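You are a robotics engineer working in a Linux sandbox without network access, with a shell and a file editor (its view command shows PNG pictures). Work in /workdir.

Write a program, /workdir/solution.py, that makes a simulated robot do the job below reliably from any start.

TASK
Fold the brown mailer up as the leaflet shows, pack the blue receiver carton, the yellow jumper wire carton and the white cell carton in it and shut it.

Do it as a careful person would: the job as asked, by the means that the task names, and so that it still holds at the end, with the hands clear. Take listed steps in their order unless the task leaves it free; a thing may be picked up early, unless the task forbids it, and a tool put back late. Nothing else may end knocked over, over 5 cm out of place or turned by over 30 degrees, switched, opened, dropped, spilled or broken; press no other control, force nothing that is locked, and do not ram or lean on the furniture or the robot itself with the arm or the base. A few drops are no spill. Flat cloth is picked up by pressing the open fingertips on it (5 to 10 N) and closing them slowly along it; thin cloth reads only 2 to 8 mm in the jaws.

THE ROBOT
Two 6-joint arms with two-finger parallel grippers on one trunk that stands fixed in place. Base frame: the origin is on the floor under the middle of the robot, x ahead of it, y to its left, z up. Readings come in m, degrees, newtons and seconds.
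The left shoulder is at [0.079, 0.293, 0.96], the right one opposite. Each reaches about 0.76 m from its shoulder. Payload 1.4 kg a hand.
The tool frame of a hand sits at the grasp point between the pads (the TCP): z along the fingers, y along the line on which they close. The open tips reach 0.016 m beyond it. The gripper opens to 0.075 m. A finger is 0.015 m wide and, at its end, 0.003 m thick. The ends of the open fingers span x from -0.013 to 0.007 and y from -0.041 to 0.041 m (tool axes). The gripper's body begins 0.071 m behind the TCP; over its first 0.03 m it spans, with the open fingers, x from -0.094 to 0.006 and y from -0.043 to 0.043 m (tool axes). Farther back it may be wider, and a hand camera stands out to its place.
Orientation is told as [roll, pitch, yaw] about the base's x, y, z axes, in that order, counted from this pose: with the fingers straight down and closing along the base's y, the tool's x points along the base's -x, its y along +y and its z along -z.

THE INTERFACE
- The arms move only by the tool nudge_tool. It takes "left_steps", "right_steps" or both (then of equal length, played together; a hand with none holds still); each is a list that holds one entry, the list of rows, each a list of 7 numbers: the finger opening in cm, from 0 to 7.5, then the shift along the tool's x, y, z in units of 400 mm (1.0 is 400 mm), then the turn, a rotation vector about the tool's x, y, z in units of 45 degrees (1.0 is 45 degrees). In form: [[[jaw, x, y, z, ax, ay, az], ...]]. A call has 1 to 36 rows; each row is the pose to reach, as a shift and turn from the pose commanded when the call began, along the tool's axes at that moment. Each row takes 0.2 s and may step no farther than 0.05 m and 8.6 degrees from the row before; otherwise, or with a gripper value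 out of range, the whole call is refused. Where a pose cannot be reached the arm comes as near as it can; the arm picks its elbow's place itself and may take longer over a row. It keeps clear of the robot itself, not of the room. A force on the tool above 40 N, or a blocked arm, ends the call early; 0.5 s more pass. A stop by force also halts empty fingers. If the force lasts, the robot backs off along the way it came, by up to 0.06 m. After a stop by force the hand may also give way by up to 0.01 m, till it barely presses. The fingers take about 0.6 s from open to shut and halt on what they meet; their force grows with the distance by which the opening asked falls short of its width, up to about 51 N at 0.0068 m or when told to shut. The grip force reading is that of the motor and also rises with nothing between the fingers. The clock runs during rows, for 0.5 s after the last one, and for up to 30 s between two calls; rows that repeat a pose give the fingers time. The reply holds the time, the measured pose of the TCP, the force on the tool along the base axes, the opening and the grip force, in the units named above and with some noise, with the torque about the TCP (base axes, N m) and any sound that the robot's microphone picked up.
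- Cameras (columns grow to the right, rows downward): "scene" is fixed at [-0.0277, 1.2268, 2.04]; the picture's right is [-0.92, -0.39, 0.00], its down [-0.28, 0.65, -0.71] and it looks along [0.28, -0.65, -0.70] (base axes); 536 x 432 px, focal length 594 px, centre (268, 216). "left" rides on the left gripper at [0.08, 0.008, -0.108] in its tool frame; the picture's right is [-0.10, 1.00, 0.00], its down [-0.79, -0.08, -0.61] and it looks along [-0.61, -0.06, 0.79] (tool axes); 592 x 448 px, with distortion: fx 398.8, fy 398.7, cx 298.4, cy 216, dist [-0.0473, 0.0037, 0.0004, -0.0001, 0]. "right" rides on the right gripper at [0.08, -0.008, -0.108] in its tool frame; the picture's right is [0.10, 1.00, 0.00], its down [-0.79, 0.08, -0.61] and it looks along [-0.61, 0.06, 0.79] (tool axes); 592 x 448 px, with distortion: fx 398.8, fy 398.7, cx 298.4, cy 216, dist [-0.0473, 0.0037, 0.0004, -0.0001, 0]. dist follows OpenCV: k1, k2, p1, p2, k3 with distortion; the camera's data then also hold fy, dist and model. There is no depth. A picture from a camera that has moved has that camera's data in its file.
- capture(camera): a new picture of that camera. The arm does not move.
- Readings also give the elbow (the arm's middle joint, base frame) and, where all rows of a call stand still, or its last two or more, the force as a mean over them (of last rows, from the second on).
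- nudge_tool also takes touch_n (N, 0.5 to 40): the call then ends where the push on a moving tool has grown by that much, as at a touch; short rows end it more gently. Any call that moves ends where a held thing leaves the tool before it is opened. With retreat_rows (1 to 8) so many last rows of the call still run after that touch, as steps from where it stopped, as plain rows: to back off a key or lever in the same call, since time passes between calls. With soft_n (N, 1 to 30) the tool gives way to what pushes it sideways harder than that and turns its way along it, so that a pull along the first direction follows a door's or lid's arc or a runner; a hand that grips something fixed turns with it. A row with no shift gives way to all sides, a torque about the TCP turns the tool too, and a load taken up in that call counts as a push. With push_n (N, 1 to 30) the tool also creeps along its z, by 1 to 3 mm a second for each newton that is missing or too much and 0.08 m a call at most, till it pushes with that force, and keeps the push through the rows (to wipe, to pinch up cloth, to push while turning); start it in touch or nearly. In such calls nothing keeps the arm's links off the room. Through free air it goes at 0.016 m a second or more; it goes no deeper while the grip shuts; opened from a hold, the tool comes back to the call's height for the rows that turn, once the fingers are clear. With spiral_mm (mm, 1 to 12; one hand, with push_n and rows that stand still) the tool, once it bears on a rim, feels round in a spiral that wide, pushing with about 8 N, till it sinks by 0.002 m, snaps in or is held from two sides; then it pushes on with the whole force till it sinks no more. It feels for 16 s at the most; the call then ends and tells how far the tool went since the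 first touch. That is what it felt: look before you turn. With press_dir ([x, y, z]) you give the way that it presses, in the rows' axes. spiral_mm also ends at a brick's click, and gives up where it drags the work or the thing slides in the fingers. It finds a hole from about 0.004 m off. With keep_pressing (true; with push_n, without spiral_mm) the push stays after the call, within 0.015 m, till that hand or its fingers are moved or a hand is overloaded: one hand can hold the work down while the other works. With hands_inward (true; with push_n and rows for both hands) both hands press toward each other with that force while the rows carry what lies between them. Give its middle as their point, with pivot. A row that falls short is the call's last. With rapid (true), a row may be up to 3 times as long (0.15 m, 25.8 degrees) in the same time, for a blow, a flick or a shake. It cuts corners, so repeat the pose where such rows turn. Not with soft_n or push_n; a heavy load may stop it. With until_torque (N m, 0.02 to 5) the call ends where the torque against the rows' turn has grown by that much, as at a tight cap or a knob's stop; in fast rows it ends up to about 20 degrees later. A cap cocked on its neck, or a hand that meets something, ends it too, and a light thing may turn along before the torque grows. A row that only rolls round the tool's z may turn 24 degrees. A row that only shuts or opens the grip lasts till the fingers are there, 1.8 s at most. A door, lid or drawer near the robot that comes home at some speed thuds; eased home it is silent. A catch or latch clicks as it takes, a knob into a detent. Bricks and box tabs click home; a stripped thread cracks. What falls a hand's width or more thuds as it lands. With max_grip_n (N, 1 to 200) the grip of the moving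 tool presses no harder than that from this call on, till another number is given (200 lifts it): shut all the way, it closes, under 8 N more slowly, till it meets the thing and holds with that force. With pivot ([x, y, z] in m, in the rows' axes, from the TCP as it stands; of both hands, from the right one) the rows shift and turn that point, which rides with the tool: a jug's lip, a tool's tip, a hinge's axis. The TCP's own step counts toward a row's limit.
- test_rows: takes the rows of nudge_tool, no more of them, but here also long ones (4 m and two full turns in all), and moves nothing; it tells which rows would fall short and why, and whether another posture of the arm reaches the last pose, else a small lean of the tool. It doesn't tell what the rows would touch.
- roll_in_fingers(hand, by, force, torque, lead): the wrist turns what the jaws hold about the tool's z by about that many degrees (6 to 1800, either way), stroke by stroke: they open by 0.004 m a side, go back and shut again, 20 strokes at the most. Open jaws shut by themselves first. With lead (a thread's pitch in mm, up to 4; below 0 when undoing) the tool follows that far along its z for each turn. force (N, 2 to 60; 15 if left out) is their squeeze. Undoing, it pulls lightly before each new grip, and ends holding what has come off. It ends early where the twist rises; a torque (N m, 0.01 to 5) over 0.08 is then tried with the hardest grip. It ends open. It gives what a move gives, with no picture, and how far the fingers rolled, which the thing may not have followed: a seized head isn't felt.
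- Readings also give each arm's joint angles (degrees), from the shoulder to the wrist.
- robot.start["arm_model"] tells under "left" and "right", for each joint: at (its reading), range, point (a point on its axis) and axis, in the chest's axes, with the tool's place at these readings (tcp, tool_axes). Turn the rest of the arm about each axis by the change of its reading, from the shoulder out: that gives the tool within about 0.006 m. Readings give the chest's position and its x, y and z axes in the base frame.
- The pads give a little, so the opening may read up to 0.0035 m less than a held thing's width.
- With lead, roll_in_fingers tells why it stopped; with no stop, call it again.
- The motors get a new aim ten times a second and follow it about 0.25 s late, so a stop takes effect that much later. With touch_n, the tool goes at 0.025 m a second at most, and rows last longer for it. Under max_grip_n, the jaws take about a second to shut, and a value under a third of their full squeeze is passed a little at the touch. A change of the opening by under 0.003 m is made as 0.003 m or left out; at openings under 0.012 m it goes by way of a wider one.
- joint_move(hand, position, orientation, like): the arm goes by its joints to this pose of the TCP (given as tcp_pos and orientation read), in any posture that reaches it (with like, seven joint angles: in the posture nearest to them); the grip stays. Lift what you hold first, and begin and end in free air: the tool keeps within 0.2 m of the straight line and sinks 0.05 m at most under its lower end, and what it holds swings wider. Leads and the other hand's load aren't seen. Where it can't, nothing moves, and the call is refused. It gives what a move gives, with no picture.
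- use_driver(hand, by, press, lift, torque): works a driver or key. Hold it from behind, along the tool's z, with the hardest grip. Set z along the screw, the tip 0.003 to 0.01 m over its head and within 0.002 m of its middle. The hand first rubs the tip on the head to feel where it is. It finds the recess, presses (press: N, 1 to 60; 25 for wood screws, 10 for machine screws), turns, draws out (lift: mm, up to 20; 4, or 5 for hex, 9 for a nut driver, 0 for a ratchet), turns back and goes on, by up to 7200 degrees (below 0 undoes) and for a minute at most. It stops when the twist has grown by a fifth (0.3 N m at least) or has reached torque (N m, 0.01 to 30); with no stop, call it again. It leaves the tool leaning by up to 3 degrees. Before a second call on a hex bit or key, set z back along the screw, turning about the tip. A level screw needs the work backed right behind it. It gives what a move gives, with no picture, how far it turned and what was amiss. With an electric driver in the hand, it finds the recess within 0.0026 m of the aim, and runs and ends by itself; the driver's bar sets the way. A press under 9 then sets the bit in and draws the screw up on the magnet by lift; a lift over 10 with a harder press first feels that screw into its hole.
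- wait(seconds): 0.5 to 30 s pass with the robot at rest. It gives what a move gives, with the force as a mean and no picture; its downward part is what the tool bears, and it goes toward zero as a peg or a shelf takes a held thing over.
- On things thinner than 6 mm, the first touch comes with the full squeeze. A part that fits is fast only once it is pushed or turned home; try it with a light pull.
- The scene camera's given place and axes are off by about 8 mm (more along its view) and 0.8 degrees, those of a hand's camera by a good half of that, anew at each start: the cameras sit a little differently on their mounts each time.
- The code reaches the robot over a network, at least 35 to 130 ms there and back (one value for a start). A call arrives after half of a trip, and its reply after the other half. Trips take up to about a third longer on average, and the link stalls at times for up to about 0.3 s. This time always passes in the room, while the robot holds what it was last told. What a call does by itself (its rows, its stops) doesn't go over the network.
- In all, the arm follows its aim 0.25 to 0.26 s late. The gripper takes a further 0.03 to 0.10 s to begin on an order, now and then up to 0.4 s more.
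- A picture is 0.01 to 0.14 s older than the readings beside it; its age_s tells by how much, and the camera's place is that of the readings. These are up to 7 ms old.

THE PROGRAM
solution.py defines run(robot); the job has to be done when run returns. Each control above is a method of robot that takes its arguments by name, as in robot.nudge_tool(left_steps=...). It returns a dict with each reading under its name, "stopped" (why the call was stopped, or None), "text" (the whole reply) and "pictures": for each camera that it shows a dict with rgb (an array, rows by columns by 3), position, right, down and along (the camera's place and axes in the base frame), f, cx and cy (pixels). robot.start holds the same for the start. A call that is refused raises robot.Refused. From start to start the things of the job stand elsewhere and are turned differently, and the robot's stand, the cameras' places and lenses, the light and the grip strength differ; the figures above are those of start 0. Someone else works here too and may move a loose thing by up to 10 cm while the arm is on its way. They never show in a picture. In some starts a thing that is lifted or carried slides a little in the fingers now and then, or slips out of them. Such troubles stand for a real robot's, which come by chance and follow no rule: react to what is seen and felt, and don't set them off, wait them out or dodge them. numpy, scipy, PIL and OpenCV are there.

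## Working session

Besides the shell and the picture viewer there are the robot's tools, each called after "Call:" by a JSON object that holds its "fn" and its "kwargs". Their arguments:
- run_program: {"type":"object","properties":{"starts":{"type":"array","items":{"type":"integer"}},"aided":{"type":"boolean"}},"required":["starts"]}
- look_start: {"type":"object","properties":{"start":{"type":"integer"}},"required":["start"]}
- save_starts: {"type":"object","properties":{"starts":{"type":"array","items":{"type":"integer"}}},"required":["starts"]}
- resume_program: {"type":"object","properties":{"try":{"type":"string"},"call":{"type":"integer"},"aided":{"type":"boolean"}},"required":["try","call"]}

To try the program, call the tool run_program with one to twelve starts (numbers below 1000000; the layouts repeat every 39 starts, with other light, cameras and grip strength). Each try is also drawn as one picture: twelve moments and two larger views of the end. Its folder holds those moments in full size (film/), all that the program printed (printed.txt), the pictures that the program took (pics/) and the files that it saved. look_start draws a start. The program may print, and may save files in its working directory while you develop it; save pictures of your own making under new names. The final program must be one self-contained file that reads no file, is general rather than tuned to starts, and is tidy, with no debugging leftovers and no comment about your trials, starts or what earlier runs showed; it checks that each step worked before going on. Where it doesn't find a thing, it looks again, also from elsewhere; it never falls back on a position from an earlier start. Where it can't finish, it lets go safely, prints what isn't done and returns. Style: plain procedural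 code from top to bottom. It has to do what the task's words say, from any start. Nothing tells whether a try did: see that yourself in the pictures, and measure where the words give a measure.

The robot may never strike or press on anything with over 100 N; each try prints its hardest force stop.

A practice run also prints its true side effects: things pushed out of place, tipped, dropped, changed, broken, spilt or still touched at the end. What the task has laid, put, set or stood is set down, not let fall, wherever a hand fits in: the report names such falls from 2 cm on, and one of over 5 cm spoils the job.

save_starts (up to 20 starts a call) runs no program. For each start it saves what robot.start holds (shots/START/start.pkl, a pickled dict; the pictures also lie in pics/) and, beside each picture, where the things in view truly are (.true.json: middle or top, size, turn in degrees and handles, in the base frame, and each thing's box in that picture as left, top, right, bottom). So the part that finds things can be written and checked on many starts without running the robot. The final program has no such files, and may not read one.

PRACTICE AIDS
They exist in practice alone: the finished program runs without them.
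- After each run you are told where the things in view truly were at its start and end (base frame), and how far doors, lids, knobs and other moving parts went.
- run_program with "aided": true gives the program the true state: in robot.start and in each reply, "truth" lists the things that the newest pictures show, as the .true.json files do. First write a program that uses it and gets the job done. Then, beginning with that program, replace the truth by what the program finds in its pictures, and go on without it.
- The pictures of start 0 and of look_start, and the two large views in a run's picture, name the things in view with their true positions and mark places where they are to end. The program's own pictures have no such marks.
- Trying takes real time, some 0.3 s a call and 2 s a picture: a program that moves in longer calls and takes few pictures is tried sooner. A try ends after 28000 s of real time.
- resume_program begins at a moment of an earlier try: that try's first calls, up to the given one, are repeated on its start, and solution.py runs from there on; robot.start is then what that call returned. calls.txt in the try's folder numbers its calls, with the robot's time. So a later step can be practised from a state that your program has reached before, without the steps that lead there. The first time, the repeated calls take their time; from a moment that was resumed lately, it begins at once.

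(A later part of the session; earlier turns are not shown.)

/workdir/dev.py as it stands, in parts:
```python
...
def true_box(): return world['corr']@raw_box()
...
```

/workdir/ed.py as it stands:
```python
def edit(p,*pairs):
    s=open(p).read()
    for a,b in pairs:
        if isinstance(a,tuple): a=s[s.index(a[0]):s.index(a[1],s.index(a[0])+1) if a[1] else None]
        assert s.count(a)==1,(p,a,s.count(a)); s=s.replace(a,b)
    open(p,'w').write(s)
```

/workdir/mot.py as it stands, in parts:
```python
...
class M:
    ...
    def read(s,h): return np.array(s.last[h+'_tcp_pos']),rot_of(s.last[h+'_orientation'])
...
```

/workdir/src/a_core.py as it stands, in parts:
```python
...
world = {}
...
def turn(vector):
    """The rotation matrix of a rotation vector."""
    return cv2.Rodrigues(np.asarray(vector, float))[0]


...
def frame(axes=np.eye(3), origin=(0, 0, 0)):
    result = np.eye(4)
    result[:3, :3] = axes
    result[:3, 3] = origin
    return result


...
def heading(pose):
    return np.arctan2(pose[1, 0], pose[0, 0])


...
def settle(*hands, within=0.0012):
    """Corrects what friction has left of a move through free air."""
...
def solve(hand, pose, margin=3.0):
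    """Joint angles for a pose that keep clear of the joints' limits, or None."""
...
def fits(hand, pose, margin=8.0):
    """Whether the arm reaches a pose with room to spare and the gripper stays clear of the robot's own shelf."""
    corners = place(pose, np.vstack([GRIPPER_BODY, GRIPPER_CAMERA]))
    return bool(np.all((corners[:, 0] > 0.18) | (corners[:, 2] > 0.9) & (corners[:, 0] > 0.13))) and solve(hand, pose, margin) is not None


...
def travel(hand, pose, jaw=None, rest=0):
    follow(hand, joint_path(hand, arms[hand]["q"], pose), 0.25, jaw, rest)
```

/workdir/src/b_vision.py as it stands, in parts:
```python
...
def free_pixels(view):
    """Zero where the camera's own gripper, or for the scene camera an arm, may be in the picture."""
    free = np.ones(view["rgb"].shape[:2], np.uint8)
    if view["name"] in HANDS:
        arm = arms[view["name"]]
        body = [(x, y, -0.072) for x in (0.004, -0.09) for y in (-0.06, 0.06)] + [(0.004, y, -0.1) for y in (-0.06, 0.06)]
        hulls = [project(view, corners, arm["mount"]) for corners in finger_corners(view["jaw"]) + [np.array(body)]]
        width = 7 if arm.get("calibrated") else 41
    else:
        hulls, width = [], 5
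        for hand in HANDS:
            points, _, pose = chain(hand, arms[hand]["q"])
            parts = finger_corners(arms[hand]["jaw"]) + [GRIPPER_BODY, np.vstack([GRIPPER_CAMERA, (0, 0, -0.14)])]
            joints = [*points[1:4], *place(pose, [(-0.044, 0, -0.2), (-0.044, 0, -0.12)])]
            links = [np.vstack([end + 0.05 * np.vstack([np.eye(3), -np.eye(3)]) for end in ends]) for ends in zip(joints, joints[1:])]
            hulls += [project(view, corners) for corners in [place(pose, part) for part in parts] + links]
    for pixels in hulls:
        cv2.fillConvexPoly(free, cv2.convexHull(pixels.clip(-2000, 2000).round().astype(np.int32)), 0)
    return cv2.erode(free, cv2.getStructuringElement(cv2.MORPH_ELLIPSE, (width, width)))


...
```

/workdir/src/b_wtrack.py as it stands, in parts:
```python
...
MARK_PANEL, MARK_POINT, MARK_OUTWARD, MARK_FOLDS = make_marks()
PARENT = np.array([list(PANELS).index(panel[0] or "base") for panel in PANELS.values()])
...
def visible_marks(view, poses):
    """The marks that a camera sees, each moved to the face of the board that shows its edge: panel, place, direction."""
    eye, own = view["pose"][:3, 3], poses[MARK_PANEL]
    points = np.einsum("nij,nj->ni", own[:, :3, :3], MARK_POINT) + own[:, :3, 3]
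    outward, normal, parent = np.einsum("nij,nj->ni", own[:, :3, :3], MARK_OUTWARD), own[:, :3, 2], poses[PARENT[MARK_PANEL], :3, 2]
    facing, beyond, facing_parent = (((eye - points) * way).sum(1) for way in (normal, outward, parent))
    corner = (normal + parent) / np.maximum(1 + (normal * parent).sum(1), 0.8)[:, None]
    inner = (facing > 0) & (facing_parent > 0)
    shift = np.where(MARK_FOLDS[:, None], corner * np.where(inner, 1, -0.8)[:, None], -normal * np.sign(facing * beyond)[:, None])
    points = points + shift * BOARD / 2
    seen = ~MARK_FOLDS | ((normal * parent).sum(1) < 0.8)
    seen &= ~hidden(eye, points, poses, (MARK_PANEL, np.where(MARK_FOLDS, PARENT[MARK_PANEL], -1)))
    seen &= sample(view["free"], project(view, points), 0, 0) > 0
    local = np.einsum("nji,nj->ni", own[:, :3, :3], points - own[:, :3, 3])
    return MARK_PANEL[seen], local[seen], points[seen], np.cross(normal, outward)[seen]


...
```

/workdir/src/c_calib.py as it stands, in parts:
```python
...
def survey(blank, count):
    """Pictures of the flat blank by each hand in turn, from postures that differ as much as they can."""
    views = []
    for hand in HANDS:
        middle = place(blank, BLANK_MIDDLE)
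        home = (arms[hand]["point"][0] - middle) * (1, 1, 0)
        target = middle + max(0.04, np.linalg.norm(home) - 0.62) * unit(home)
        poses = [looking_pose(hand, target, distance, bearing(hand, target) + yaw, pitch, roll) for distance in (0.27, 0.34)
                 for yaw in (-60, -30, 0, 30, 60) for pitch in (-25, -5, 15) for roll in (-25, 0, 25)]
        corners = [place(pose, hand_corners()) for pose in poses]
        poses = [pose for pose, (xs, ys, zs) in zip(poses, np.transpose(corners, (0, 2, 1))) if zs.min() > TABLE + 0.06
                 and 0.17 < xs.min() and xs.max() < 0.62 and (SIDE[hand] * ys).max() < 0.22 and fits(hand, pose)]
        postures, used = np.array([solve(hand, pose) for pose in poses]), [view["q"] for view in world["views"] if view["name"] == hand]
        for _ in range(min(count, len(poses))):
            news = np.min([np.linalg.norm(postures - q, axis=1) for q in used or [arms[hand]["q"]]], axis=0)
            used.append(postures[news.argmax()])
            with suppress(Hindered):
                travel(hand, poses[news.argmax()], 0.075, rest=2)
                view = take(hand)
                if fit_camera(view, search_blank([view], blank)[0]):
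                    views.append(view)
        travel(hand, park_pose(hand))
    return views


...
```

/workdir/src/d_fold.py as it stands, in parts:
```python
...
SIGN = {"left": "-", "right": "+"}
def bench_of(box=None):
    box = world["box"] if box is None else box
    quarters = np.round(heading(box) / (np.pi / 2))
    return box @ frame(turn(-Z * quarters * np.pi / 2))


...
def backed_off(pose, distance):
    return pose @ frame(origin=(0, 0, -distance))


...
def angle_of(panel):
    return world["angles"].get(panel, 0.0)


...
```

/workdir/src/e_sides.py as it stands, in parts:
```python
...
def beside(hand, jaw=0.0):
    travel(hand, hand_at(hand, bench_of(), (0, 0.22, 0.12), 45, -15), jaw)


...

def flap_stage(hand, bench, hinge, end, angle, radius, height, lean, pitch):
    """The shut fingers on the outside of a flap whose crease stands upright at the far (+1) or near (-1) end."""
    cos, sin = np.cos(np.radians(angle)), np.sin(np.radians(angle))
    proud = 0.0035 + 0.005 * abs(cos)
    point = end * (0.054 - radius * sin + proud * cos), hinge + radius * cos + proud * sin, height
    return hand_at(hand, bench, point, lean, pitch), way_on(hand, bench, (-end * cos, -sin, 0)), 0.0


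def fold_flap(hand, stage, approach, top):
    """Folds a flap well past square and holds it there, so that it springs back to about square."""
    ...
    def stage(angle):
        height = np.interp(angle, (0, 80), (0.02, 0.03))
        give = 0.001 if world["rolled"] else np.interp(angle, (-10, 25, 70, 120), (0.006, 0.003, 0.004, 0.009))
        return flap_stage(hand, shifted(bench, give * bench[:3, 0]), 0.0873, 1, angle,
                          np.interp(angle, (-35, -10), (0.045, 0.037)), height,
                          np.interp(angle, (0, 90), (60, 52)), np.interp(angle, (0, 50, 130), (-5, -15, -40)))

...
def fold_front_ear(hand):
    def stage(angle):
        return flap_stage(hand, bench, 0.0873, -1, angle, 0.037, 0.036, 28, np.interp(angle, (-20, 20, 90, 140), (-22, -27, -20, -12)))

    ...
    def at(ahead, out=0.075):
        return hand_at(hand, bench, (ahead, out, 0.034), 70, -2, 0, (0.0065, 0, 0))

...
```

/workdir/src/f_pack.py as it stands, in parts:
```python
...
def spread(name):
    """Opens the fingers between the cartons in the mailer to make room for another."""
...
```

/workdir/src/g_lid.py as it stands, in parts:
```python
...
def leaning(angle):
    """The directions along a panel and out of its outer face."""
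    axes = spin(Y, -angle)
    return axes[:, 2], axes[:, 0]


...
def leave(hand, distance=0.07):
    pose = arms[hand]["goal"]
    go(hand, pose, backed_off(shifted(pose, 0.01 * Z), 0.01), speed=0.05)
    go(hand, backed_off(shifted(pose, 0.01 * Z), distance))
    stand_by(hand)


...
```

```bash
cd /workdir && sed -n 1480,1900p solution.py
```

```text
        return pose, across(hand, bench, angle), jaw

    bench = held_for(hand)
    if hand in world["creased"]:
        raising = [propped(20, 58), propped(40, 52), propped(60, 44), propped(76, 36), propped(80, 28, 0.069),
                   propped(82, 20, 0.063), propped(84, 10, 0.057)]
        rolling = [(120, 0.1)]
    else:
        raising = [stage(30, 0, 55, 0), stage(45, 0, 55, 0), stage(60, 0, 48, 0), stage(75, 0, 40, 0),
                   stage(90, 0, 35, 0), stage(90, 15, 30, 0.015), stage(90, 30, 25, 0.02), stage(90, 45, 20, 0.03),
                   stage(90, 60, 15, 0.045), stage(90, 75, 8, 0.06)]
        rolling = [(90, 0.108), (105, 0.108), (120, 0.104)]
    first, _, opening = raising[0]
    travel(hand, shifted(backed_off(first, 0.06), 0.02 * Z), opening)
    go(hand, backed_off(first, 0.04), rest=1)
    go(hand, first, speed=0.08)
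    force = swing(hand, raising[1:], 1, 6)
    world["creased"].append(hand)
    world["angles"].update({"outer" + SIGN[hand]: 68.0, "top" + SIGN[hand]: 52.0, "inner" + SIGN[hand]: 56.0})
    swing(hand, [stage(90, rolled, 0, None, outside) for rolled, outside in
                 (*rolling, (135, 0.097), (150, 0.095), (155, 0.095))], force, 8)
    astride = palm_press(hand, bench, 0)[0]
    for jaw in (0.027, 0.02, 0.013):
        go(hand, (shifted(astride, way_on(hand, bench, (0, 0.004 - jaw / 2, 0))), -2 * Z), jaw=jaw, rest=2)
    if pinch(hand, astride) < 0.005:
        raise Hindered("the side wall isn't between the fingers")
    aside = (true_pose(hand) - astride)[:3, 3] @ bench[:3, 1]
    world["box"] = shifted(world["box"], aside * bench[:3, 1])
    go(hand, palm_press(hand, bench_of(), 5), rest=1)


def latch(hand):
    """Rolls a side wall and presses it down with the palm till its tabs click into their slots."""
    roll_side(hand)
    free_front()
    bench = bench_of()
    for lean, press, squeeze in ((-5, 20, 10), (-7, 23, 14), (-2, 23, 5), (-5, 23, 8)):
        pinch(hand, palm_press(hand, bench, 0))
        with suppress(Hindered):
            go(hand, palm_press(hand, bench, press, lean), rest=2)
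        pinch(hand, palm_press(hand, bench, press, lean), squeeze)
        if world["clicks"]:
            pinch(hand, palm_press(hand, bench, 18), 20)
            world["rolled"].append(hand)
            world["angles"].update({name + SIGN[hand]: angle for name, angle in ROLLED.items()}, front=89.0, back=89.0)
            break
    astride = palm_press(hand, bench, 0)[0]
    go(hand, astride, rest=1)
    go(hand, shifted(astride, 0.005 * Z), jaw=0.03, rest=3)
    go(hand, backed_off(shifted(astride, 0.03 * Z), 0.05), hand_at(hand, bench, (-0.06, 0.13, 0.13), 5, -30), speed=0.12)


def front_grip(hand, box, out, rise=0.0):
    """The hand astride the front wall, so far to its own side."""
    wall = box @ frame(spin(Z, 90)) @ frame(spin(Y, -2), (-0.054, 0, 0))
    return hand_at(hand, wall, (0, out + 0.4 * rise, 0.038 + rise), 0, -40, -90)


def reaches_front(hand, out, *boxes):
    return all(fits(hand, front_grip(hand, box, out, rise), 4) for box in boxes for rise in (0, 0.075))


def hold_front(hand, x, y, out=0.044):
    """Pinches the front wall and takes the mailer to a place."""
    travel(hand, front_grip(hand, world["box"], out, 0.075), 0.036)
    grip = front_grip(hand, world["box"], out)
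    go(hand, grip, speed=0.1, rest=1)
    settle(hand)
    world["holder"] = hand
    if not 0.0012 < pinch(hand, grip, 30) < 0.006:
        raise Hindered("the front wall isn't between the fingers")
    carry(hand, x, y)


def carry(hand, x, y):
    """Slides the mailer in the hand to a place, with its lid ahead, and holds it down there."""
    box, target = world["box"], flat_frame(x, y, -np.pi / 2)
    grip = np.linalg.inv(box) @ arms[hand]["goal"]
    shares = np.linspace(0, 1, 3 + int(gap(box, target)[1] / 10))
    path = [frame(blend(box, target, share)[:3, :3], blend(box, target, share ** 2)[:3, 3]) for share in shares]
    go(hand, *[shifted(stop @ grip, 0.004 * Z) for stop in path], speed=0.06, rest=1)
    settle(hand)
    go(hand, target @ grip, (target @ grip, -8 * Z), speed=0.03, rest=2)
    world.update(box=target, place=np.array([x, y]))


def bring_mailer(x, y, out):
    """Takes the mailer to a place with whichever hand can do that, and lets go."""
    boxes = world["box"], flat_frame(x, y, -np.pi / 2)
    ways = [(hand, aside) for hand in HANDS for aside in (out, 0.01, -0.03) if reaches_front(hand, aside, *boxes)]
    hand, out = (ways or [("left", out)])[0]
    travel_round(OTHER[hand], park_pose(OTHER[hand]))
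    hold_front(hand, x, y, out)
    free_front()
    look(hand)


def free_front():
    hand, world["holder"] = world["holder"], None
    if hand:
        pose = arms[hand]["goal"]
        go(hand, pose, rest=1)
        go(hand, pose, jaw=0.036, rest=2)
        go(hand, backed_off(shifted(pose, 0.03 * Z), 0.07), speed=0.12)
        stand_by(hand)


def stands_at(x, y, within, degrees):
    distance, angle = gap(world["box"], flat_frame(x, y, -np.pi / 2))
    return distance < within and angle < degrees


def held_for(hand):
    """Has the other hand hold the mailer where this hand's work is within reach; gives the bench frame."""
    x, y, out = HOLDS[hand][len(world["rolled"]) == 2]
    for _ in range(4):
        gripping = world["holder"] == OTHER[hand] and world["reply"][OTHER[hand] + "_grip_width"] > 0.0008
        if gripping and stands_at(x, y, 0.02, 7):
            return bench_of()
        if world["holder"]:
            free_front()
            look(hand)
        if not stands_at(x, y, 0.2, 30) or not reaches_front(OTHER[hand], out, world["box"]):
            bring_mailer(x, y, 0.01)
        hold_front(OTHER[hand], x, y, out)
        stand_by(hand)
        look(hand)
    raise Hindered("the mailer can't be brought to the work place")


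def fold_side(hand):
    sign = SIGN[hand]
    work(hand, fold_back_ear, ("back ear" + sign, "back"), 68)
    work(hand, fold_front_ear, ("front ear" + sign, "back ear" + sign, "back"), 68)
    if not world["rolled"]:
        work(hand, right_back_wall, ("back",), 81)
    work(hand, lift_side, ("outer" + sign,), 35)
    work(hand, latch, ("inner" + sign, "top" + sign, "outer" + sign), done=lambda: hand in world["rolled"])


# ------------------------------------------------------ moving the cartons

GRIP = tool((-0.001, 0, 0.007), 0, -33)
SHORTFALL = np.array([0.003, 0.003, 0.0])  # by which the soft arm misses a place that it presses on
PACKING_PLACE = np.array([0.42, 0.07])
CORNERS = np.array([(1, 1, 0), (-1, 1, 0), (-1, -1, 0), (1, -1, 0)])


def footprint(name, pose):
    length, width, _ = CARTONS[name]
    return place(pose, CORNERS * (length, width, 0) / 2)[:, :2]


def room_from(polygons, point):
    """How far a point lies outside the nearest of some polygons."""
    return -max([cv2.pointPolygonTest(np.float32(corners), (float(point[0]), float(point[1])), True)
                 for corners in polygons] + [-1.0])


def outline_at(box):
    return place(box, np.c_[OUTLINE, np.zeros(len(OUTLINE))])[:, :2]


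def viewing_pose(point):
    """A pose from which the right hand's camera looks down at a point of the table, or None."""
    for pitch in (10, 0, -10, 20, -20, -30):
        for yaw in (0, 30, -30, 60):
            pose = looking_pose("right", np.r_[point, TABLE], 0.3, bearing("right", point) + yaw, pitch)
            corners = place(pose, hand_corners())
            if (corners[:, 2].min() > TABLE + 0.06 and corners[:, 0].max() < 0.62 + 0.5 * max(0, -point[1])
                    and fits("right", pose) and room_for(pose, 0.075) > 0.02):
                return pose
    return None


def find_cartons(*names):
    """Looks for cartons where they were last, then over the table from place to place."""
    missing, last = list(names), [world["cartons"][name][:2, 3] for name in names if name in world["cartons"]]
    places = [np.array((x, y)) for y in (-0.12, -0.22, 0.0, 0.12, 0.24) for x in (0.33, 0.5, 0.66, 0.23)]
    for point in last + sorted(places, key=lambda point: np.linalg.norm(point - last[0]) if last else 0):
        pose = viewing_pose(point)
        if pose is None:
            continue
        travel_round("right", pose)
        go("right", pose, jaw=0.075, rest=3)
        view = take("right")
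        for name in list(missing):
            found = spot_carton(view, name, point, 0.17)
            if found is not None and room_from([walls_outline()], found[:2, 3]) > 0:
                world["cartons"][name] = found
                missing.remove(name)
        if not missing:
            return
    raise Unfinished(f"the {missing[0]} carton isn't found")


def dragging_pose(point, twist):
    """The shut fingertips at a point, with the wrist leaning so that the elbow stays bent; or None.
    Without a twist, only a slight lean keeps the pads on the carton."""
    distance = np.linalg.norm((point - arms["right"]["point"][0])[:2])
    yaw = (bearing("right", point) - twist / 6) * np.clip((distance - 0.3) / 0.2, 0, 1)
    for lean in (0, 5, -5, 10, -10, 15, -15, 30, 45):
        pitch = np.interp(distance, (0.3, 0.5, 0.7), (0, -20, -55)) + lean
        pose = tool(point, yaw, pitch) @ frame(spin(Z, twist))
        lowest = place(pose, np.vstack([GRIPPER_BODY, GRIPPER_CAMERA]))[:, 2].min()
        if (twist or pitch > -37) and pitch < 37 and lowest > TABLE + 0.014 and can_press("right", pose):
            return pose @ frame(origin=(np.clip(0.06 * pose[2, 0], -0.006, 0.005), 0, 0))
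    return None


def drag_path(name, goal):
    """Poses that slide a carton to a place; a far carton is pressed nearer to the arm than at its middle."""
    begin = world["cartons"][name][:3, 3] + CARTONS[name][2] * Z
    step, home = np.r_[goal - begin[:2], 0], unit((arms["right"]["point"][0] - begin) * (1, 1, 0))
    for offset in (-0.006 * unit(step + 1e-9), 0.004 * home, 0.012 * home):
        for twist in (0, -90):
            path = [dragging_pose(begin + share * step + offset, twist) for share in np.linspace(0, 1, 5)]
            if all(pose is not None for pose in path):
                return path
    raise Unfinished(f"the {name} carton is out of reach")


def lower(pose):
    """Takes the right hand straight down to a pose."""
    go("right", shifted(pose, 0.02 * Z), speed=0.08, rest=1)
    settle("right")
    go("right", pose, speed=0.03, rest=2)


def touch_down(pose, press):
    """Lowers the right hand from just over a pose till it bears on something; tells how much higher that is than the pose."""
    go("right", shifted(pose, 0.012 * Z), speed=0.08, rest=1)
    settle("right")
    rise = 0.0
    for _ in range(3):
        go("right", (shifted(pose, rise * Z), -press * Z), speed=0.01, rest=2)
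        rise, before = (true_pose("right") - pose)[2, 3], rise
        if rise > before - 0.002:
            break
    return rise


def look_closely(name):
    """Corrects a carton's place by a picture from close by; tells whether it is there, and else finds it anew."""
    found = spot_carton(take("right"), name, world["cartons"][name][:2, 3], 0.025, TABLE + 0.002 * np.arange(-5, 3))
    if found is None:
        go("right", shifted(arms["right"]["goal"], 0.05 * Z))
        find_cartons(name)
        return False
    world["cartons"][name] = flat_frame(*found[:2, 3], heading(found))
    return True


def hovering(pose):
    return shifted(backed_off(pose, 0.02), (0.012 + 0.04 * abs(pose[2, 1])) * Z)


def drag(name, goal):
    """Slides a carton over the table under the shut fingertips and finds it there; tells whether it lay as expected."""
    path = drag_path(name, goal)
    planned, step = world["cartons"][name], (path[-1] - path[0])[:3, 3]
    travel_round("right", shifted(path[0], 0.07 * Z), 0.0)
    go("right", hovering(path[0]))
    go("right", hovering(path[0]), jaw=0.075, rest=4)
    if not look_closely(name):
        return False
    path = [shifted(pose, (world["cartons"][name] - planned)[:3, 3]) for pose in path]
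    go("right", shifted(path[0], 0.03 * Z), jaw=0.0, rest=4)
    rise = touch_down(path[0], 4) * Z
    go("right", *[(shifted(pose, rise), 2 * unit(step + 1e-9) - 4 * Z) for pose in path], speed=0.06, rest=2)
    go("right", (shifted(path[-1], rise), -Z), shifted(path[-1], 0.025 * Z), speed=0.06)
    go("right", shifted(path[-1], 0.07 * Z))
    world["cartons"][name] = shifted(world["cartons"][name], step)
    find_cartons(name)
    return True


def passes(begins, ends, points, room):
    """Whether straight ways keep so much room from points, or at least come no nearer to them."""
    step, offset = ends - begins, points - begins
    share = np.clip((step * offset).sum(-1) / ((step ** 2).sum(-1) + 1e-9), 0, 1)
    nearest = np.linalg.norm(offset - share[..., None] * step, axis=-1)
    return nearest >= np.minimum(room, np.linalg.norm(offset, axis=-1) - 0.002)


def free_places():
    """Where the cartons lie, then the places on the right of the table to which one may be slid."""
    xs = np.arange(max(world["near"] + 0.04, 0.25), min(world["far"] - 0.02, 0.67), 0.02)
    ys = np.arange(world["right"], 0.0, 0.02)
    return np.array([pose[:2, 3] for pose in world["cartons"].values()] + [(x, y) for x in xs for y in ys])


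def plan_drags(places, suits, outline):
    """The fewest drags (carton, place), past the others and an outline, after which each carton's place suits it."""
    names = list(world["cartons"])
    suits = np.array([suits[name] for name in names])
    radii = np.array([np.hypot(*CARTONS[name][:2]) / 2 for name in names])
    rim = np.vstack([np.linspace(a, b, 2 + int(np.linalg.norm(b - a) / 0.02)) for a, b in zip(outline, np.roll(outline, 1, 0))])
    ways = np.array([passes(begin, places[:, None], rim, 0.038).all(1) for begin in places])
    ways &= cdist(places, places) > 0.015
    ways[:, :len(names)] = False
    for share in (1.0, 0.8, 0.5):
        series = np.arange(len(names))[None, None]
        for _ in range(5):
            last, longer = series[:, -1], []
            for moved in range(len(names)):
                free = ways[last[:, moved]]
                for other in np.delete(np.arange(len(names)), moved):
                    room, lying = share * (radii[moved] + radii[other]), places[last[:, other], None]
                    free &= passes(places[last[:, moved], None], places, lying, room)
                    free &= np.linalg.norm(places - lying, axis=-1) > room + 0.01
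                rows, goals = np.nonzero(free)
                state = last[rows]
                state[:, moved] = goals
                longer.append(np.concatenate([series[rows], state[:, None]], 1))
            series = np.vstack(longer)
            lacks = (~suits[np.arange(len(names)), series[:, -1]]).sum(1)
            if np.any(lacks == 0):
                tracks = places[series[lacks == 0]]
                track = tracks[np.linalg.norm(np.diff(tracks, axis=1), axis=-1).sum((1, 2)).argmin()]
                return [(name, b) for before, after in zip(track, track[1:])
                        for name, a, b in zip(names, before, after) if np.any(a != b)]
            series = series[np.argsort(lacks + 1.5 * np.random.default_rng(0).random(len(lacks)))[:3000]]
    return []


def clear_cartons():
    """Slides every carton out of the room that the mailer and the hands need for the folding."""
    x, y = world["place"]
    needed = [outline_at(box) for box in turning_path(world["box"], 13)]
    needed.append(np.array([(x - 0.12, y), (x - 0.2, y - 0.1), (x - 0.1, y - 0.22), (x + 0.16, y - 0.22),
                            (x + 0.24, y - 0.1), (x + 0.2, y)]))
    for _ in range(12):
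        clear = [min(room_from(needed, corner) for corner in footprint(*item)) > 0.004 for item in world["cartons"].items()]
        if all(clear):
            return
        places = free_places()
        suits = clear + [room_from(needed, point) > 0.048 for point in places[len(clear):]]
        drags = plan_drags(places, dict.fromkeys(world["cartons"], suits), outline_at(world["box"]))
        if not drags:
            break
        drag(*drags[0])
    raise Unfinished("there is no room to fold the mailer")


def walls_outline():
    return place(world["box"], CORNERS * (0.0925, 0.056, 0))[:, :2]


def grasp_of(name, place_at=None, spare=0.0):
    """The carton's frame, where it lies or at another place, turned to suit the hand's usual grip; or None."""
    lying = world["cartons"][name]
    others = [footprint(*item) for item in world["cartons"].items() if item[0] != name and place_at is None]
    lying = lying if place_at is None else flat_frame(*place_at, heading(lying))
    for half in sorted((0, 180), key=lambda half: abs(wrap(heading(lying) + np.radians(half - 45)))):
        carton = lying @ frame(spin(Z, half))
        poses = [shifted(carton @ GRIP, (ahead, 0, height)) for height in (0, 0.045, 0.09) for ahead in {-spare, spare}]
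        tips = place(carton, [(0, side * (CARTONS[name][1] / 2 + 0.013), 0) for side in (1, -1)])
        if (min(room_from(others, tip) for tip in tips) > 0.008 + spare
                and all(fits("right", pose, 6 + 400 * spare) and room_for(pose, 0.075) > 0.01 + spare for pose in poses)):
            return carton
    return None


def in_hand():
    return bool(world["carrying"]) and abs(world["reply"]["right_grip_width"] - CARTONS[world["carrying"]][1]) < 0.006


def check_grip():
    if not in_hand():
        raise Hindered("the carton isn't in the hand")


def pick(name, carton):
    """Takes a carton from the table, unless a close look shows that it lies badly for that."""
    travel_round("right", shifted(carton @ GRIP, 0.09 * Z), 0.075)
    go("right", carton @ shifted(GRIP, (-0.015, 0, 0.035)), rest=2)
    if not look_closely(name):
        return
    if grasp_of(name) is None:
        go("right", shifted(arms["right"]["goal"], 0.05 * Z))
        return
    pose = grasp_of(name) @ GRIP
    go("right", shifted(pose, 0.035 * Z), shifted(pose, 0.02 * Z), jaw=CARTONS[name][1] + 0.022, rest=1)
    pose = shifted(pose, touch_down(shifted(pose, -0.004 * Z), 2) * Z)
    go("right", pose, speed=0.03, rest=1)
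    settle("right")
    world.update(carrying=name, taken_at=pose)
    pinch("right", pose, 20)
    check_grip()
    go("right", shifted(pose, 0.09 * Z), speed=0.12)
    check_grip()


def in_mailer(across, up):
    """The grip of a carton over the mailer's floor; higher up it keeps away from the lid."""
    ahead = np.interp(up, (0.012, 0.07, 0.09), (0.006, -0.008, -0.035))
    return bench_of() @ frame(origin=(ahead, across, BOARD + up)) @ GRIP


def enter(across):
    travel_round("right", in_mailer(across, 0.09), None if world["carrying"] else 0.0, rest=1)
    go("right", in_mailer(across, 0.075), speed=0.08, rest=1)
    settle("right")


def free_spot(name):
    """Where across the mailer there is most room for a carton, and how much is left beside it there."""
    def room(across):
        return min([max(span.min() - across, across - span.max()) for span in spans] + [1.0])

    spans = [footprint(other, pose)[:, 1] for other, pose in world["packed"].items()]
    half = CARTONS[name][1] / 2
    across = max(np.linspace(0.051 - half, half - 0.051, 65), key=room)
    return across, room(across) - half


def set_down(name):
    """Lowers the carton in the hand on the mailer's floor and lets go of it."""
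    across = world.pop("gap", free_spot(name)[0])
    enter(across)
```

```bash
cd /workdir && sed -n 1900,2265p solution.py
```

```text
    enter(across)
    check_grip()
    if len(world["packed"]) < 2:
        world["floor"] = min(0.006, touch_down(shifted(in_mailer(across, 0), SHORTFALL), 2.5))
    else:
        lower(in_mailer(across, world["floor"] - 0.002))
    world["carrying"] = None
    rise = (true_pose("right") - in_mailer(across, 0))[2, 3]
    rise, slack = (rise, 0.02) if rise > 0.011 else (world["floor"], 0.004)
    go("right", in_mailer(across, rise), jaw=CARTONS[name][1] + slack, rest=3)
    go("right", *[in_mailer(across, up) for up in (max(rise, 0.03), 0.07, 0.09)], speed=0.08)


def spread(name):
    """Opens the fingers between the cartons in the mailer to make room for another."""
    across = np.clip(free_spot(name)[0], -0.033, 0.02)
    floor = bench_of() @ tool((0.019, across, BOARD + world["floor"] + 0.006), 0, -41)
    enter(across)
    lower(floor)
    for jaw in (*np.linspace(0.012, CARTONS[name][1] + 0.001, 4), 0.025):
        go("right", floor, jaw=jaw, rest=1)
    go("right", shifted(floor, 0.03 * Z), in_mailer(across, 0.07), in_mailer(across, 0.09), speed=0.1)
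    world["gap"] = across


def move_mailer(x, y):
    if not stands_at(x, y, 0.015, 7):
        bring_mailer(x, y, 0.044)
    if gap(arms["left"]["goal"], park_pose("left"))[0] > 1e-4:
        travel_round("left", park_pose("left"))


def bring_near(name):
    """Slides a carton to where it can be picked up, and others out of its way; tells whether there is a way to do that."""
    places, count = free_places(), len(world["cartons"])
    beside_mailer = (np.arange(len(places)) < count) | (places[:, 1] < PACKING_PLACE[1] - 0.19)
    suits = dict.fromkeys(world["cartons"], beside_mailer)
    suits[name] = [index >= count and beside_mailer[index] and point[0] < 0.52 and grasp_of(name, point, 0.012) is not None
                   for index, point in enumerate(places)]
    drags = plan_drags(places, suits, walls_outline() + (0, 0.14))
    for moved, goal in drags:
        path = drag_path(moved, goal)
        if (any(room_for(shifted(pose, up * Z), 0.0) < 0.015 for pose in path for up in (0, 0.07))
                or any(room_from([walls_outline()], pose[:2, 3]) < 0.045 for pose in path)
                or room_for(hovering(path[0]), 0.075) < 0.01):
            move_mailer(*PACKING_PLACE + (0, 0.14))
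        if not drag(moved, goal):
            break
    return bool(drags)


def fetch(names):
    """Picks up the first of some cartons that can be got at, or slides it to where that can be done."""
    for name in names:
        carton = grasp_of(name, None, 0.004)
        if carton is not None:
            return pick(name, carton)
        if bring_near(name):
            return None
    raise Unfinished(f"there is no place at which the {names[0]} carton can be picked up")


def look_inside(unsure=None):
    """Finds the mailer and what lies in it from above; a carton that is not seen there is sought on the table."""
    travel_round("right", bench_of() @ tool((-0.033, -0.052, 0.14), 90, 0, -6), 0.075, rest=2)
    if not locate("right", ()):
        raise Hindered("the mailer isn't where it was")
    view = take("right")
    for name in {*world["packed"], unsure} - {None}:
        for rise, swivel in ((0, 24), (0, 90), (0.01, 90), (0.018, 90)):
            found = spot_carton(view, name, world["box"][:2, 3], 0.075, [TABLE + BOARD + rise], 0.45, swivel)
            if found is not None and room_from([walls_outline()], found[:2, 3]) < -0.012:
                world["packed"][name] = np.linalg.inv(bench_of()) @ found
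                world["cartons"].pop(name, None)
                break
    if unsure in world["cartons"]:
        find_cartons(unsure)


def front_end(name):
    return footprint(name, world["packed"][name])[:, 0].min()


def move_back(name):
    """Moves a carton in the mailer out of the tuck's way; one that leans on the front wall is stroked flat."""
    _, width, height = CARTONS[name]
    across, ahead = np.clip(world["packed"][name][1, 3], -0.06, 0.05), bench_of()[:3, 0]
    enter(across)
    if front_end(name) < -0.057:
        begin, end = (bench_of() @ tool((x, across, BOARD + height), 0, pitch) for x, pitch in ((-0.013, -28), (0.012, -35)))
        go("right", shifted(begin, 0.05 * Z), begin, (begin, -3 * Z), (end, -3 * Z), speed=0.04, rest=2)
    else:
        begin = shifted(in_mailer(across, 0), -0.007 * ahead)
        go("right", in_mailer(across, 0.06), jaw=width + 0.009, rest=2)
        begin = shifted(begin, (touch_down(begin, 2) + 0.002) * Z)
        end = shifted(begin, 0.015 * ahead)
        if abs(pinch("right", begin, 20) - width) < 0.005:
            go("right", shifted(begin, 0.005 * Z), shifted(end, 0.005 * Z), end, speed=0.03, rest=2)
        go("right", arms["right"]["goal"], jaw=world["reply"]["right_grip_width"] + 0.006, rest=3)
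    go("right", shifted(arms["right"]["goal"], 0.03 * Z), in_mailer(across, 0.075), in_mailer(across, 0.09), speed=0.08)


def pack():
    """Lays two cartons side by side on the mailer's floor, pushes them apart and lays the third between them."""
    unsure, spreads = None, 2
    for _ in range(30):
        try:
            if not world["carrying"]:
                move_mailer(*PACKING_PLACE)
                look_inside(unsure)
                unsure, left = None, [name for name in CARTONS if name in world["cartons"]]
                if any(front_end(name) < -0.046 for name in world["packed"]):
                    move_back(min(world["packed"], key=front_end))
                elif not left:
                    return travel_round("right", park_pose("right"), 0.075)
                elif len(left) == 1 and free_spot(left[0])[1] < 0.001 and spreads:
                    spreads -= 1
                    spread(left[0])
                else:
                    fetch(left)
            if world["carrying"]:
                unsure = world["carrying"]
                set_down(unsure)
        except Hindered:
            if world["carrying"] and not in_hand():
                unsure, world["carrying"] = world["carrying"], None
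            withdraw()
            stand_by("right", "left")
            look("left")
    raise Unfinished("the cartons can't all be laid in the mailer")


# ----------------------------------------------------------------- the lid
# Angles of the lid and the tuck are counted from upright, toward the robot.

LID_CREASE = np.array([0.055, 0.0, 0.0647])


def leaning(angle):
    """The directions along a panel and out of its outer face."""
    axes = spin(Y, -angle)
    return axes[:, 2], axes[:, 0]


def hold_side(hand):
    """Presses the shut fingers on the top of a side wall, clear of the lid's way."""
    def at(up):
        return hand_at(hand, bench, (-0.035, 0.0885, up), 28, -15)

    bench = bench_of()
    travel(hand, backed_off(at(0.08), 0.06), 0.0)
    go(hand, at(0.076), rest=1)
    settle(hand)
    go(hand, at(0.067), (at(0.066), -16 * Z), speed=0.03, rest=2)


def leave(hand, distance=0.07):
    pose = arms[hand]["goal"]
    go(hand, pose, backed_off(shifted(pose, 0.01 * Z), 0.01), speed=0.05)
    go(hand, backed_off(shifted(pose, 0.01 * Z), distance))
    stand_by(hand)


def tuck_grip(bench, angle, out=0.048):
    corner = LID_CREASE + 0.1048 * leaning(-1)[0]
    return bench @ frame(spin(Y, -angle), corner) @ hand_at("right", np.eye(4), (0, out, 0.028), 0, -85, -90)


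def crease_tuck(hand):
    """Takes the tuck by its right end and turns it down about its crease."""
    if not stands_at(*HOLDS[hand][1][:2], 0.02, 8):
        held_for(hand)
    free_front()
    look("left")
    hold_side("left")
    stand_by(hand)
    look(hand)
    bench, begin = bench_of(), angle_of("tuck")
    travel(hand, tuck_grip(bench, begin, 0.15), 0.04)
    go(hand, tuck_grip(bench, begin), speed=0.1, rest=1)
    settle(hand)
    pinch(hand, tuck_grip(bench, begin))
    twist = np.r_[0, 0, 0, -0.2 * bench[:3, 1]]
    go(hand, *[(tuck_grip(bench, angle), twist) for angle in np.linspace(begin, 95, 13)[1:]], rest=1)
    go(hand, *[tuck_grip(bench, angle) for angle in np.linspace(95, 55, 6)])
    go(hand, tuck_grip(bench, 55), jaw=0.03, rest=2)
    go(hand, tuck_grip(bench, 55, 0.17))
    world["angles"]["tuck"] = 48.0
    stand_by(hand)
    leave("left")


def fold_wing(hand):
    def stage(angle):
        pose, way, jaw = flap_stage(hand, bench, 0.0793, 1, angle, 0.043, 0.12, 52,
                                    np.interp(angle, (0, 50, 130, 160), (-13, -20, -40, -50)))
        return shifted(pose, 0.002 * bench[:3, 0]), way, jaw

    bench = held_for(hand)
    beside(hand)
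    fold_flap(hand, stage, [backed_off(stage(-35)[0], 0.07), stage(-35)[0]], 159 if angle_of("wing" + SIGN[hand]) < 60 else 168)
    world["angles"]["wing" + SIGN[hand]] = 93.0


def across_lid(bench, point, roll):
    """The left hand with its jaws along the line ahead and its wrist rolled toward the robot."""
    return bench @ frame(spin(Y, -roll), point) @ tool((0, 0, 0), -90, -25) @ frame(origin=(-0.005, 0, 0))


def on_corner(bench, lid, tuck, radius=0.04):
    """The near fingertip on the tuck, the far one on the lid; the pose, the force it takes and the opening."""
    near = LID_CREASE + 0.1048 * leaning(lid)[0] + np.array([radius, 0.0015]) @ leaning(lid + tuck)
    roll = np.interp(lid, (0, 35, 60), (8, 10, 32))
    jaw = (0.002 + radius * np.sin(np.radians(tuck))) / np.cos(np.radians(lid - roll))
    jaw += np.interp(tuck, (75, 100), (0.012, 0))
    pose = across_lid(bench, near + spin(Y, -roll) @ X * jaw / 2, roll)
    force = -np.interp(tuck, (50, 100), (0.5, 4.3)) * leaning(lid + tuck)[1] - np.interp(lid, (25, 45), (0, 2.4)) * leaning(lid)[1]
    return pose, bench[:3, :3] @ force, jaw


def on_lid(bench, lid, jaw, roll, radius=0.07):
    """The far fingertip on the lid."""
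    far = LID_CREASE + np.array([radius, 0.0015]) @ leaning(lid)
    return across_lid(bench, far - spin(Y, -roll) @ X * jaw / 2, roll), -3.5 * bench[:3, :3] @ leaning(lid)[1], jaw


def steer(hand, stages, extra, plane, limit):
    """Follows stages (pose, force, opening), adding the force within a plane that keeps the tips on their way."""
    for pose, force, jaw in stages:
        go(hand, (pose, force + extra), speed=0.06, jaw=jaw, rest=1)
        lag = (pose - true_pose(hand))[:3, 3]
        levers = jacobian_at(hand, arms[hand]["q"])[:3]
        extra = extra + 0.4 * np.linalg.solve(levers / STIFFNESS @ levers.T + 0.002 * np.eye(3), lag)
        extra -= plane * (extra @ plane)
        extra *= min(1, limit / np.linalg.norm(extra))
    return extra


def tuck_in(hand, bench):
    """Brings the lid down with one finger while the other bends the tuck in behind the front wall."""
    first = on_corner(bench, 0, 45)[0]
    travel(hand, shifted(first, 0.04 * Z + 0.08 * bench[:3, 1]), 0.045)
    go(hand, shifted(first, 0.04 * Z), shifted(first, 0.01 * Z), rest=1)
    settle(hand)
    extra = np.zeros(3)
    for part in (((3, 55), (8, 65), (14, 75), (20, 85), (26, 94), (32, 102), (38, 108)), ((44, 112), (50, 113), (55, 113)),
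                 ((59, 113),), ((63, 112),)):
        extra = steer(hand, [on_corner(bench, lid, tuck) for lid, tuck in part], extra, bench[:3, 1], 2.5)
    steer(hand, [on_lid(bench, *stage) for stage in ((66, 0.05, 32), (70, 0.056, 25), (74, 0.06, 15), (79, 0.06, 8),
                                                     (85, 0.06, 0), (90, 0.06, 0))], np.zeros(3), bench[:3, 1], 8)


def shut_lid(hand):
    """Closes the lid and presses it home; one that is nearly shut is only pressed, and harder."""
    hold_side("right")
    stand_by(hand)
    look(hand)
    bench, force = bench_of(), 13
    shut = on_lid(bench, 90, 0.06, 0)[0]
    if angle_of("lid") < 65:
        tuck_in(hand, bench)
    else:
        travel(hand, shifted(shut, 0.07 * Z), 0.06)
        go(hand, shifted(shut, 0.03 * Z), shifted(shut, 0.005 * Z), speed=0.05)
        force = 20
    go(hand, (shut, -force * Z), rest=2)
    ask("wait", seconds=30)
    let_go(hand)
    world["angles"].update(lid=90.0, tuck=90.0)
    stand_by(hand)
    leave("right")


# ------------------------------------------------------------------ the job

def choose_place():
    """Keeps the work within the stretch of table on which the things lie."""
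    outline = outline_at(world["box"])
    corners = np.vstack([footprint(name, pose) for name, pose in world["cartons"].items()])
    world["near"] = min(walls_outline()[:, 0].min(), corners[:, 0].min())
    world["far"] = max(outline[:, 0].max(), corners[:, 0].max(), 0.62)
    world["right"] = min(-0.15, min(pose[1, 3] for pose in world["cartons"].values()))
    world["place"] = np.array([np.clip(world["far"] - 0.235, 0.4, 0.43), 0.13])


def find_things():
    find_mailer()
    find_cartons(*CARTONS)
    choose_place()


def lay_out_blank():
    """Brings the blank to the work place and refines the calibration there."""
    for _ in range(3):
        place_blank()
        if calibrate_again():
            return
        stand_by(*HANDS)
        look("right")


def raise_walls():
    stand_by(*HANDS)
    work("left", raise_back_wall, ("back",), 70)
    work("right", raise_front_wall, ("front", "back"), 72)


def fold_lid_flaps():
    stand_by("left")
    look("left")
    for hand in ("right", "left"):
        work(hand, fold_wing, ("wing" + SIGN[hand], "lid"), 83)
    work("right", crease_tuck, ("tuck", "lid"), 35)


def clear_hands():
    for hand in HANDS:
        travel_round(hand, park_pose(hand), 0.075)


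def give_up():
    """Lets go of the mailer, puts a carton in the hand back where it lay and takes the hands away."""
    if "place" not in world:
        return
    with suppress(Exception):
        recover()
        if in_hand():
            travel_round("right", shifted(world["taken_at"], 0.09 * Z))
            pose = shifted(world["taken_at"], touch_down(world["taken_at"], 2.5) * Z)
            go("right", pose, jaw=CARTONS[world["carrying"]][1] + 0.015, rest=3)
            world["carrying"] = None
            go("right", shifted(pose, 0.09 * Z))
        clear_hands()


JOB = (("find the mailer and the cartons", find_things),
       ("slide the blank to the work place", lay_out_blank),
       ("raise the back and front walls", raise_walls),
       ("fold the right side", lambda: fold_side("right")),
       ("fold the left side", lambda: fold_side("left")),
       ("pack the cartons", pack),
       ("fold the lid's wings and tuck", fold_lid_flaps),
       ("shut the lid", lambda: work("left", shut_lid, ("lid", "tuck"), 90)),
       ("park the hands", clear_hands))


def insist(stage):
    """Does a stage of the job; where a move is hindered, it clears the hands and goes on from what is done."""
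    for _ in range(2):
        with suppress(Hindered):
            return stage()
        if "place" in world:
            recover()
    return stage()


def run(robot):
    set_up(robot)
    for number, (_, stage) in enumerate(JOB):
        try:
            insist(stage)
        except Exception as trouble:
            give_up()
            print(f"Stopped: {trouble}. Not done: " + "; ".join(name for name, _ in JOB[number:]) + ".")
            return
    print("The mailer is folded, packed and shut.")
```

```bash
cd /workdir && cat ed.py && grep -n "within=0.0012\|< within\|def bench_of\|high=0.08\|at(high)\|press=9.0\|press \*\|def beside\|def leave\|radius=0.04\|def across\|across(hand\|def push\|push = \|def spread\|spread(" src/*.py | cut -c1-190; grep -n "bench_of([a-z]" src/*.py shape.py dev.py | head
```

```text
def edit(p,*pairs):
    s=open(p).read()
    for a,b in pairs:
        if isinstance(a,tuple): a=s[s.index(a[0]):s.index(a[1],s.index(a[0])+1) if a[1] else None]
        assert s.count(a)==1,(p,a,s.count(a)); s=s.replace(a,b)
    open(p,'w').write(s)
src/a_core.py:133:        push = jacobian.T @ error
src/a_core.py:314:def settle(*hands, within=0.0012):
src/a_core.py:320:            if gap(true_pose(hand), forward(hand, arm["q"]))[0] < within:
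src/d_fold.py:9:def bench_of(box=None):
src/d_fold.py:26:def push(hand, bench, inward=0.0, down=0.0):
src/d_fold.py:142:def hold_down(hand, bench, point, lean, pitch, high=0.08):
src/d_fold.py:147:    travel(hand, at(high), 0.0, rest=2)
src/d_fold.py:152:def let_go(hand, high=0.08):
src/d_fold.py:174:def across(hand, bench, angle):
src/d_fold.py:227:def stroke(path, spots, press=9.0):
src/d_fold.py:234:        return at(hand, b), press * (0.6 * step / (np.linalg.norm(step) + 1e-4) - Z)
src/d_fold.py:240:    move({hand: [at(hand, path[0], 0.004), (at(hand, path[0]), -press * Z)] for hand in spots}, 0.04, rest=2)
src/d_fold.py:272:    return pose, across(hand, bench, angle), 0.0
src/e_sides.py:12:def beside(hand, jaw=0.0):
src/e_sides.py:97:    return pose, across(hand, bench, min(total, 185)), jaw
src/e_sides.py:133:    go(hand, *[(lifted(a), across(hand, bench, a)) for a in np.linspace(10, 88, 12)], speed=0.08, rest=2)
src/e_sides.py:148:        return pose, across(hand, bench, angle), jaw
src/e_sides.py:266:    return distance < within and angle < degrees
src/f_pack.py:96:        go("right", (shifted(pose, rise * Z), -press * Z), speed=0.01, rest=2)
src/f_pack.py:298:def spread(name):
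src/f_pack.py:405:                    spread(left[0])
src/g_lid.py:25:def leave(hand, distance=0.07):
src/g_lid.py:75:def across_lid(bench, point, roll):
src/g_lid.py:80:def on_corner(bench, lid, tuck, radius=0.04):
src/d_fold.py:9:def bench_of(box=None):
dev.py:134:    B=np.linalg.inv(bench_of(true_box()))
```

```bash
cd /workdir && python3 - <<'EOF'
from ed import edit
import re
edit('src/a_core.py',("def settle(*hands, within=0.0012):","def settle(*hands):"),("[0] < within:","[0] < 0.0012:"),
 ("        push = jacobian.T @ error\n        jacobian[:, ((q <= low) & (push < 0)) | ((q >= high) & (push > 0))] = 0","        slope = jacobian.T @ error\n        jacobian[:, ((q <= low) & (slope < 0)) | ((q >= high) & (slope > 0))] = 0"),
 ("    return bool(np.all((corners[:, 0] > 0.18) | (corners[:, 2] > 0.9) & (corners[:, 0] > 0.13))) and solve(hand, pose, margin) is not None",
  "    clear = (corners[:, 0] > 0.18) | (corners[:, 2] > 0.9) & (corners[:, 0] > 0.13)\n    return bool(clear.all()) and solve(hand, pose, margin) is not None"))
edit('src/d_fold.py',("def bench_of(box=None):\n    box = world[\"box\"] if box is None else box\n","def bench_of():\n    box = world[\"box\"]\n"),
 ("lean, pitch, high=0.08):","lean, pitch):"),("travel(hand, at(high), 0.0","travel(hand, at(0.08), 0.0"),
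 ("def stroke(path, spots, press=9.0):","def stroke(path, spots):"),("press * (0.6","9 * (0.6"),("-press * Z)] for hand in spots","-9 * Z)] for hand in spots"))
for f in ('d_fold','e_sides'):
    s=open(f'src/{f}.py').read(); open(f'src/{f}.py','w').write(re.sub(r'\bacross\(hand','swing_way(hand',s))
edit('src/e_sides.py',("def beside(hand, jaw=0.0):","def beside(hand):"),("45, -15), jaw)","45, -15), 0.0)"),
 ("        return flap_stage(hand, bench, 0.0873, -1, angle, 0.037, 0.036, 28, np.interp(angle, (-20, 20, 90, 140), (-22, -27, -20, -12)))",
  "        pitch = np.interp(angle, (-20, 20, 90, 140), (-22, -27, -20, -12))\n        return flap_stage(hand, bench, 0.0873, -1, angle, 0.037, 0.036, 28, pitch)"))
edit('src/f_pack.py',("def spread(name):","def make_room(name):"),("spread(left[0])","make_room(left[0])"))
edit('src/g_lid.py',("def leave(hand, distance=0.07):","def leave(hand):"),("0.01 * Z), distance))","0.01 * Z), 0.07))"),
 ("def on_corner(bench, lid, tuck, radius=0.04):","def on_corner(bench, lid, tuck):"),("np.array([radius, 0.0015]) @ leaning(lid + tuck)","np.array([0.04, 0.0015]) @ leaning(lid + tuck)"),("(0.002 + radius * np.sin","(0.002 + 0.04 * np.sin"),
 ("    fold_flap(hand, stage, [backed_off(stage(-35)[0], 0.07), stage(-35)[0]], 159 if angle_of(\"wing\" + SIGN[hand]) < 60 else 168)",
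  "    top = 159 if angle_of(\"wing\" + SIGN[hand]) < 60 else 168\n    fold_flap(hand, stage, [backed_off(stage(-35)[0], 0.07), stage(-35)[0]], top)"))
edit('src/b_vision.py',("            links = [np.vstack([end + 0.05 * np.vstack([np.eye(3), -np.eye(3)]) for end in ends]) for ends in zip(joints, joints[1:])]",
 "            girth = 0.05 * np.vstack([np.eye(3), -np.eye(3)])\n            links = [np.vstack([a + girth, b + girth]) for a, b in zip(joints, joints[1:])]"))
edit('src/c_calib.py',("        postures, used = np.array([solve(hand, pose) for pose in poses]), [view[\"q\"] for view in world[\"views\"] if view[\"name\"] == hand]",
 "        postures = np.array([solve(hand, pose) for pose in poses])\n        used = [view[\"q\"] for view in world[\"views\"] if view[\"name\"] == hand]"))
edit('src/b_wtrack.py',("    outward, normal, parent = np.einsum(\"nij,nj->ni\", own[:, :3, :3], MARK_OUTWARD), own[:, :3, 2], poses[PARENT[MARK_PANEL], :3, 2]",
 "    outward = np.einsum(\"nij,nj->ni\", own[:, :3, :3], MARK_OUTWARD)\n    normal, parent = own[:, :3, 2], poses[PARENT[MARK_PANEL], :3, 2]"))
s=open('dev.py').read(); open('dev.py','w').write(s.replace("bench_of(true_box())","_bench_of(true_box())")+'''
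def _bench_of(box):
    return box @ frame(turn(-Z * np.round(heading(box) / (np.pi / 2)) * np.pi / 2))
''')
EOF
grep -n "across(\|spread(" dev.py shape.py e*.py | head; python3 final.py; python3 lint.py; grep -n "settle(" solution.py | grep -v 'settle(hand)\|settle("right")'; grep -n "^# \|  # " solution.py
```

```text
unused top []
dups []
long [(2122, 131)]
[(2269, '            print(f"Stopped: {trouble}. Not done: " + "; ".join(name for name, _ in JOB[number:]) + ".")'), (2271, '    print("The mailer is folded, packed and shut.")')]
313:def settle(*hands):
40:# ---------------------------------------------------------------- geometry
98:# -------------------------------------------------------------- kinematics
190:# ------------------------------------------------------------------ motion
389:# -------------------------------------------------------------- the mailer
390:# Its frame: the middle of the base's underside, x to the right wall, y to the lid. Each panel is told as it
391:# lies in the flat blank: the panel it hangs on, the way that leads away from that, the crease's distance
392:# from the middle, and its corners in mm. Panels that come in pairs end in "+" and "-".
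434:# ----------------------------------------------------------------- cameras
527:# --------------------------------------------------------------- the blank
528:# Its frame: the middle of the base's underside, x to the right wall, y to the lid.
639:# ------------------------------------------------------ tracking the mailer
830:# ----------------------------------------------------- finding the cartons
831:# A carton's frame stands on the table under its middle, with x along its length.
892:# ------------------------------------------------------------- calibration
999:# ----------------------------------------------------------------- folding
1000:# A bench frame stands on the table under the mailer with x ahead. Points on it are told as
1001:# (ahead, outward, up), outward being the side of the hand concerned.
1187:# ----------------------------------------------------- front and back walls
1188:# The blank is first turned until its lid points to the left.
1340:# --------------------------------------------------------------- the sides
1341:# Here the lid points ahead.
1625:# ------------------------------------------------------ moving the cartons
1628:SHORTFALL = np.array([0.003, 0.003, 0.0])  # by which the soft arm misses a place that it presses on
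2037:# ----------------------------------------------------------------- the lid
2038:# Angles of the lid and the tuck are counted from upright, toward the robot.
2179:# ------------------------------------------------------------------ the job
```

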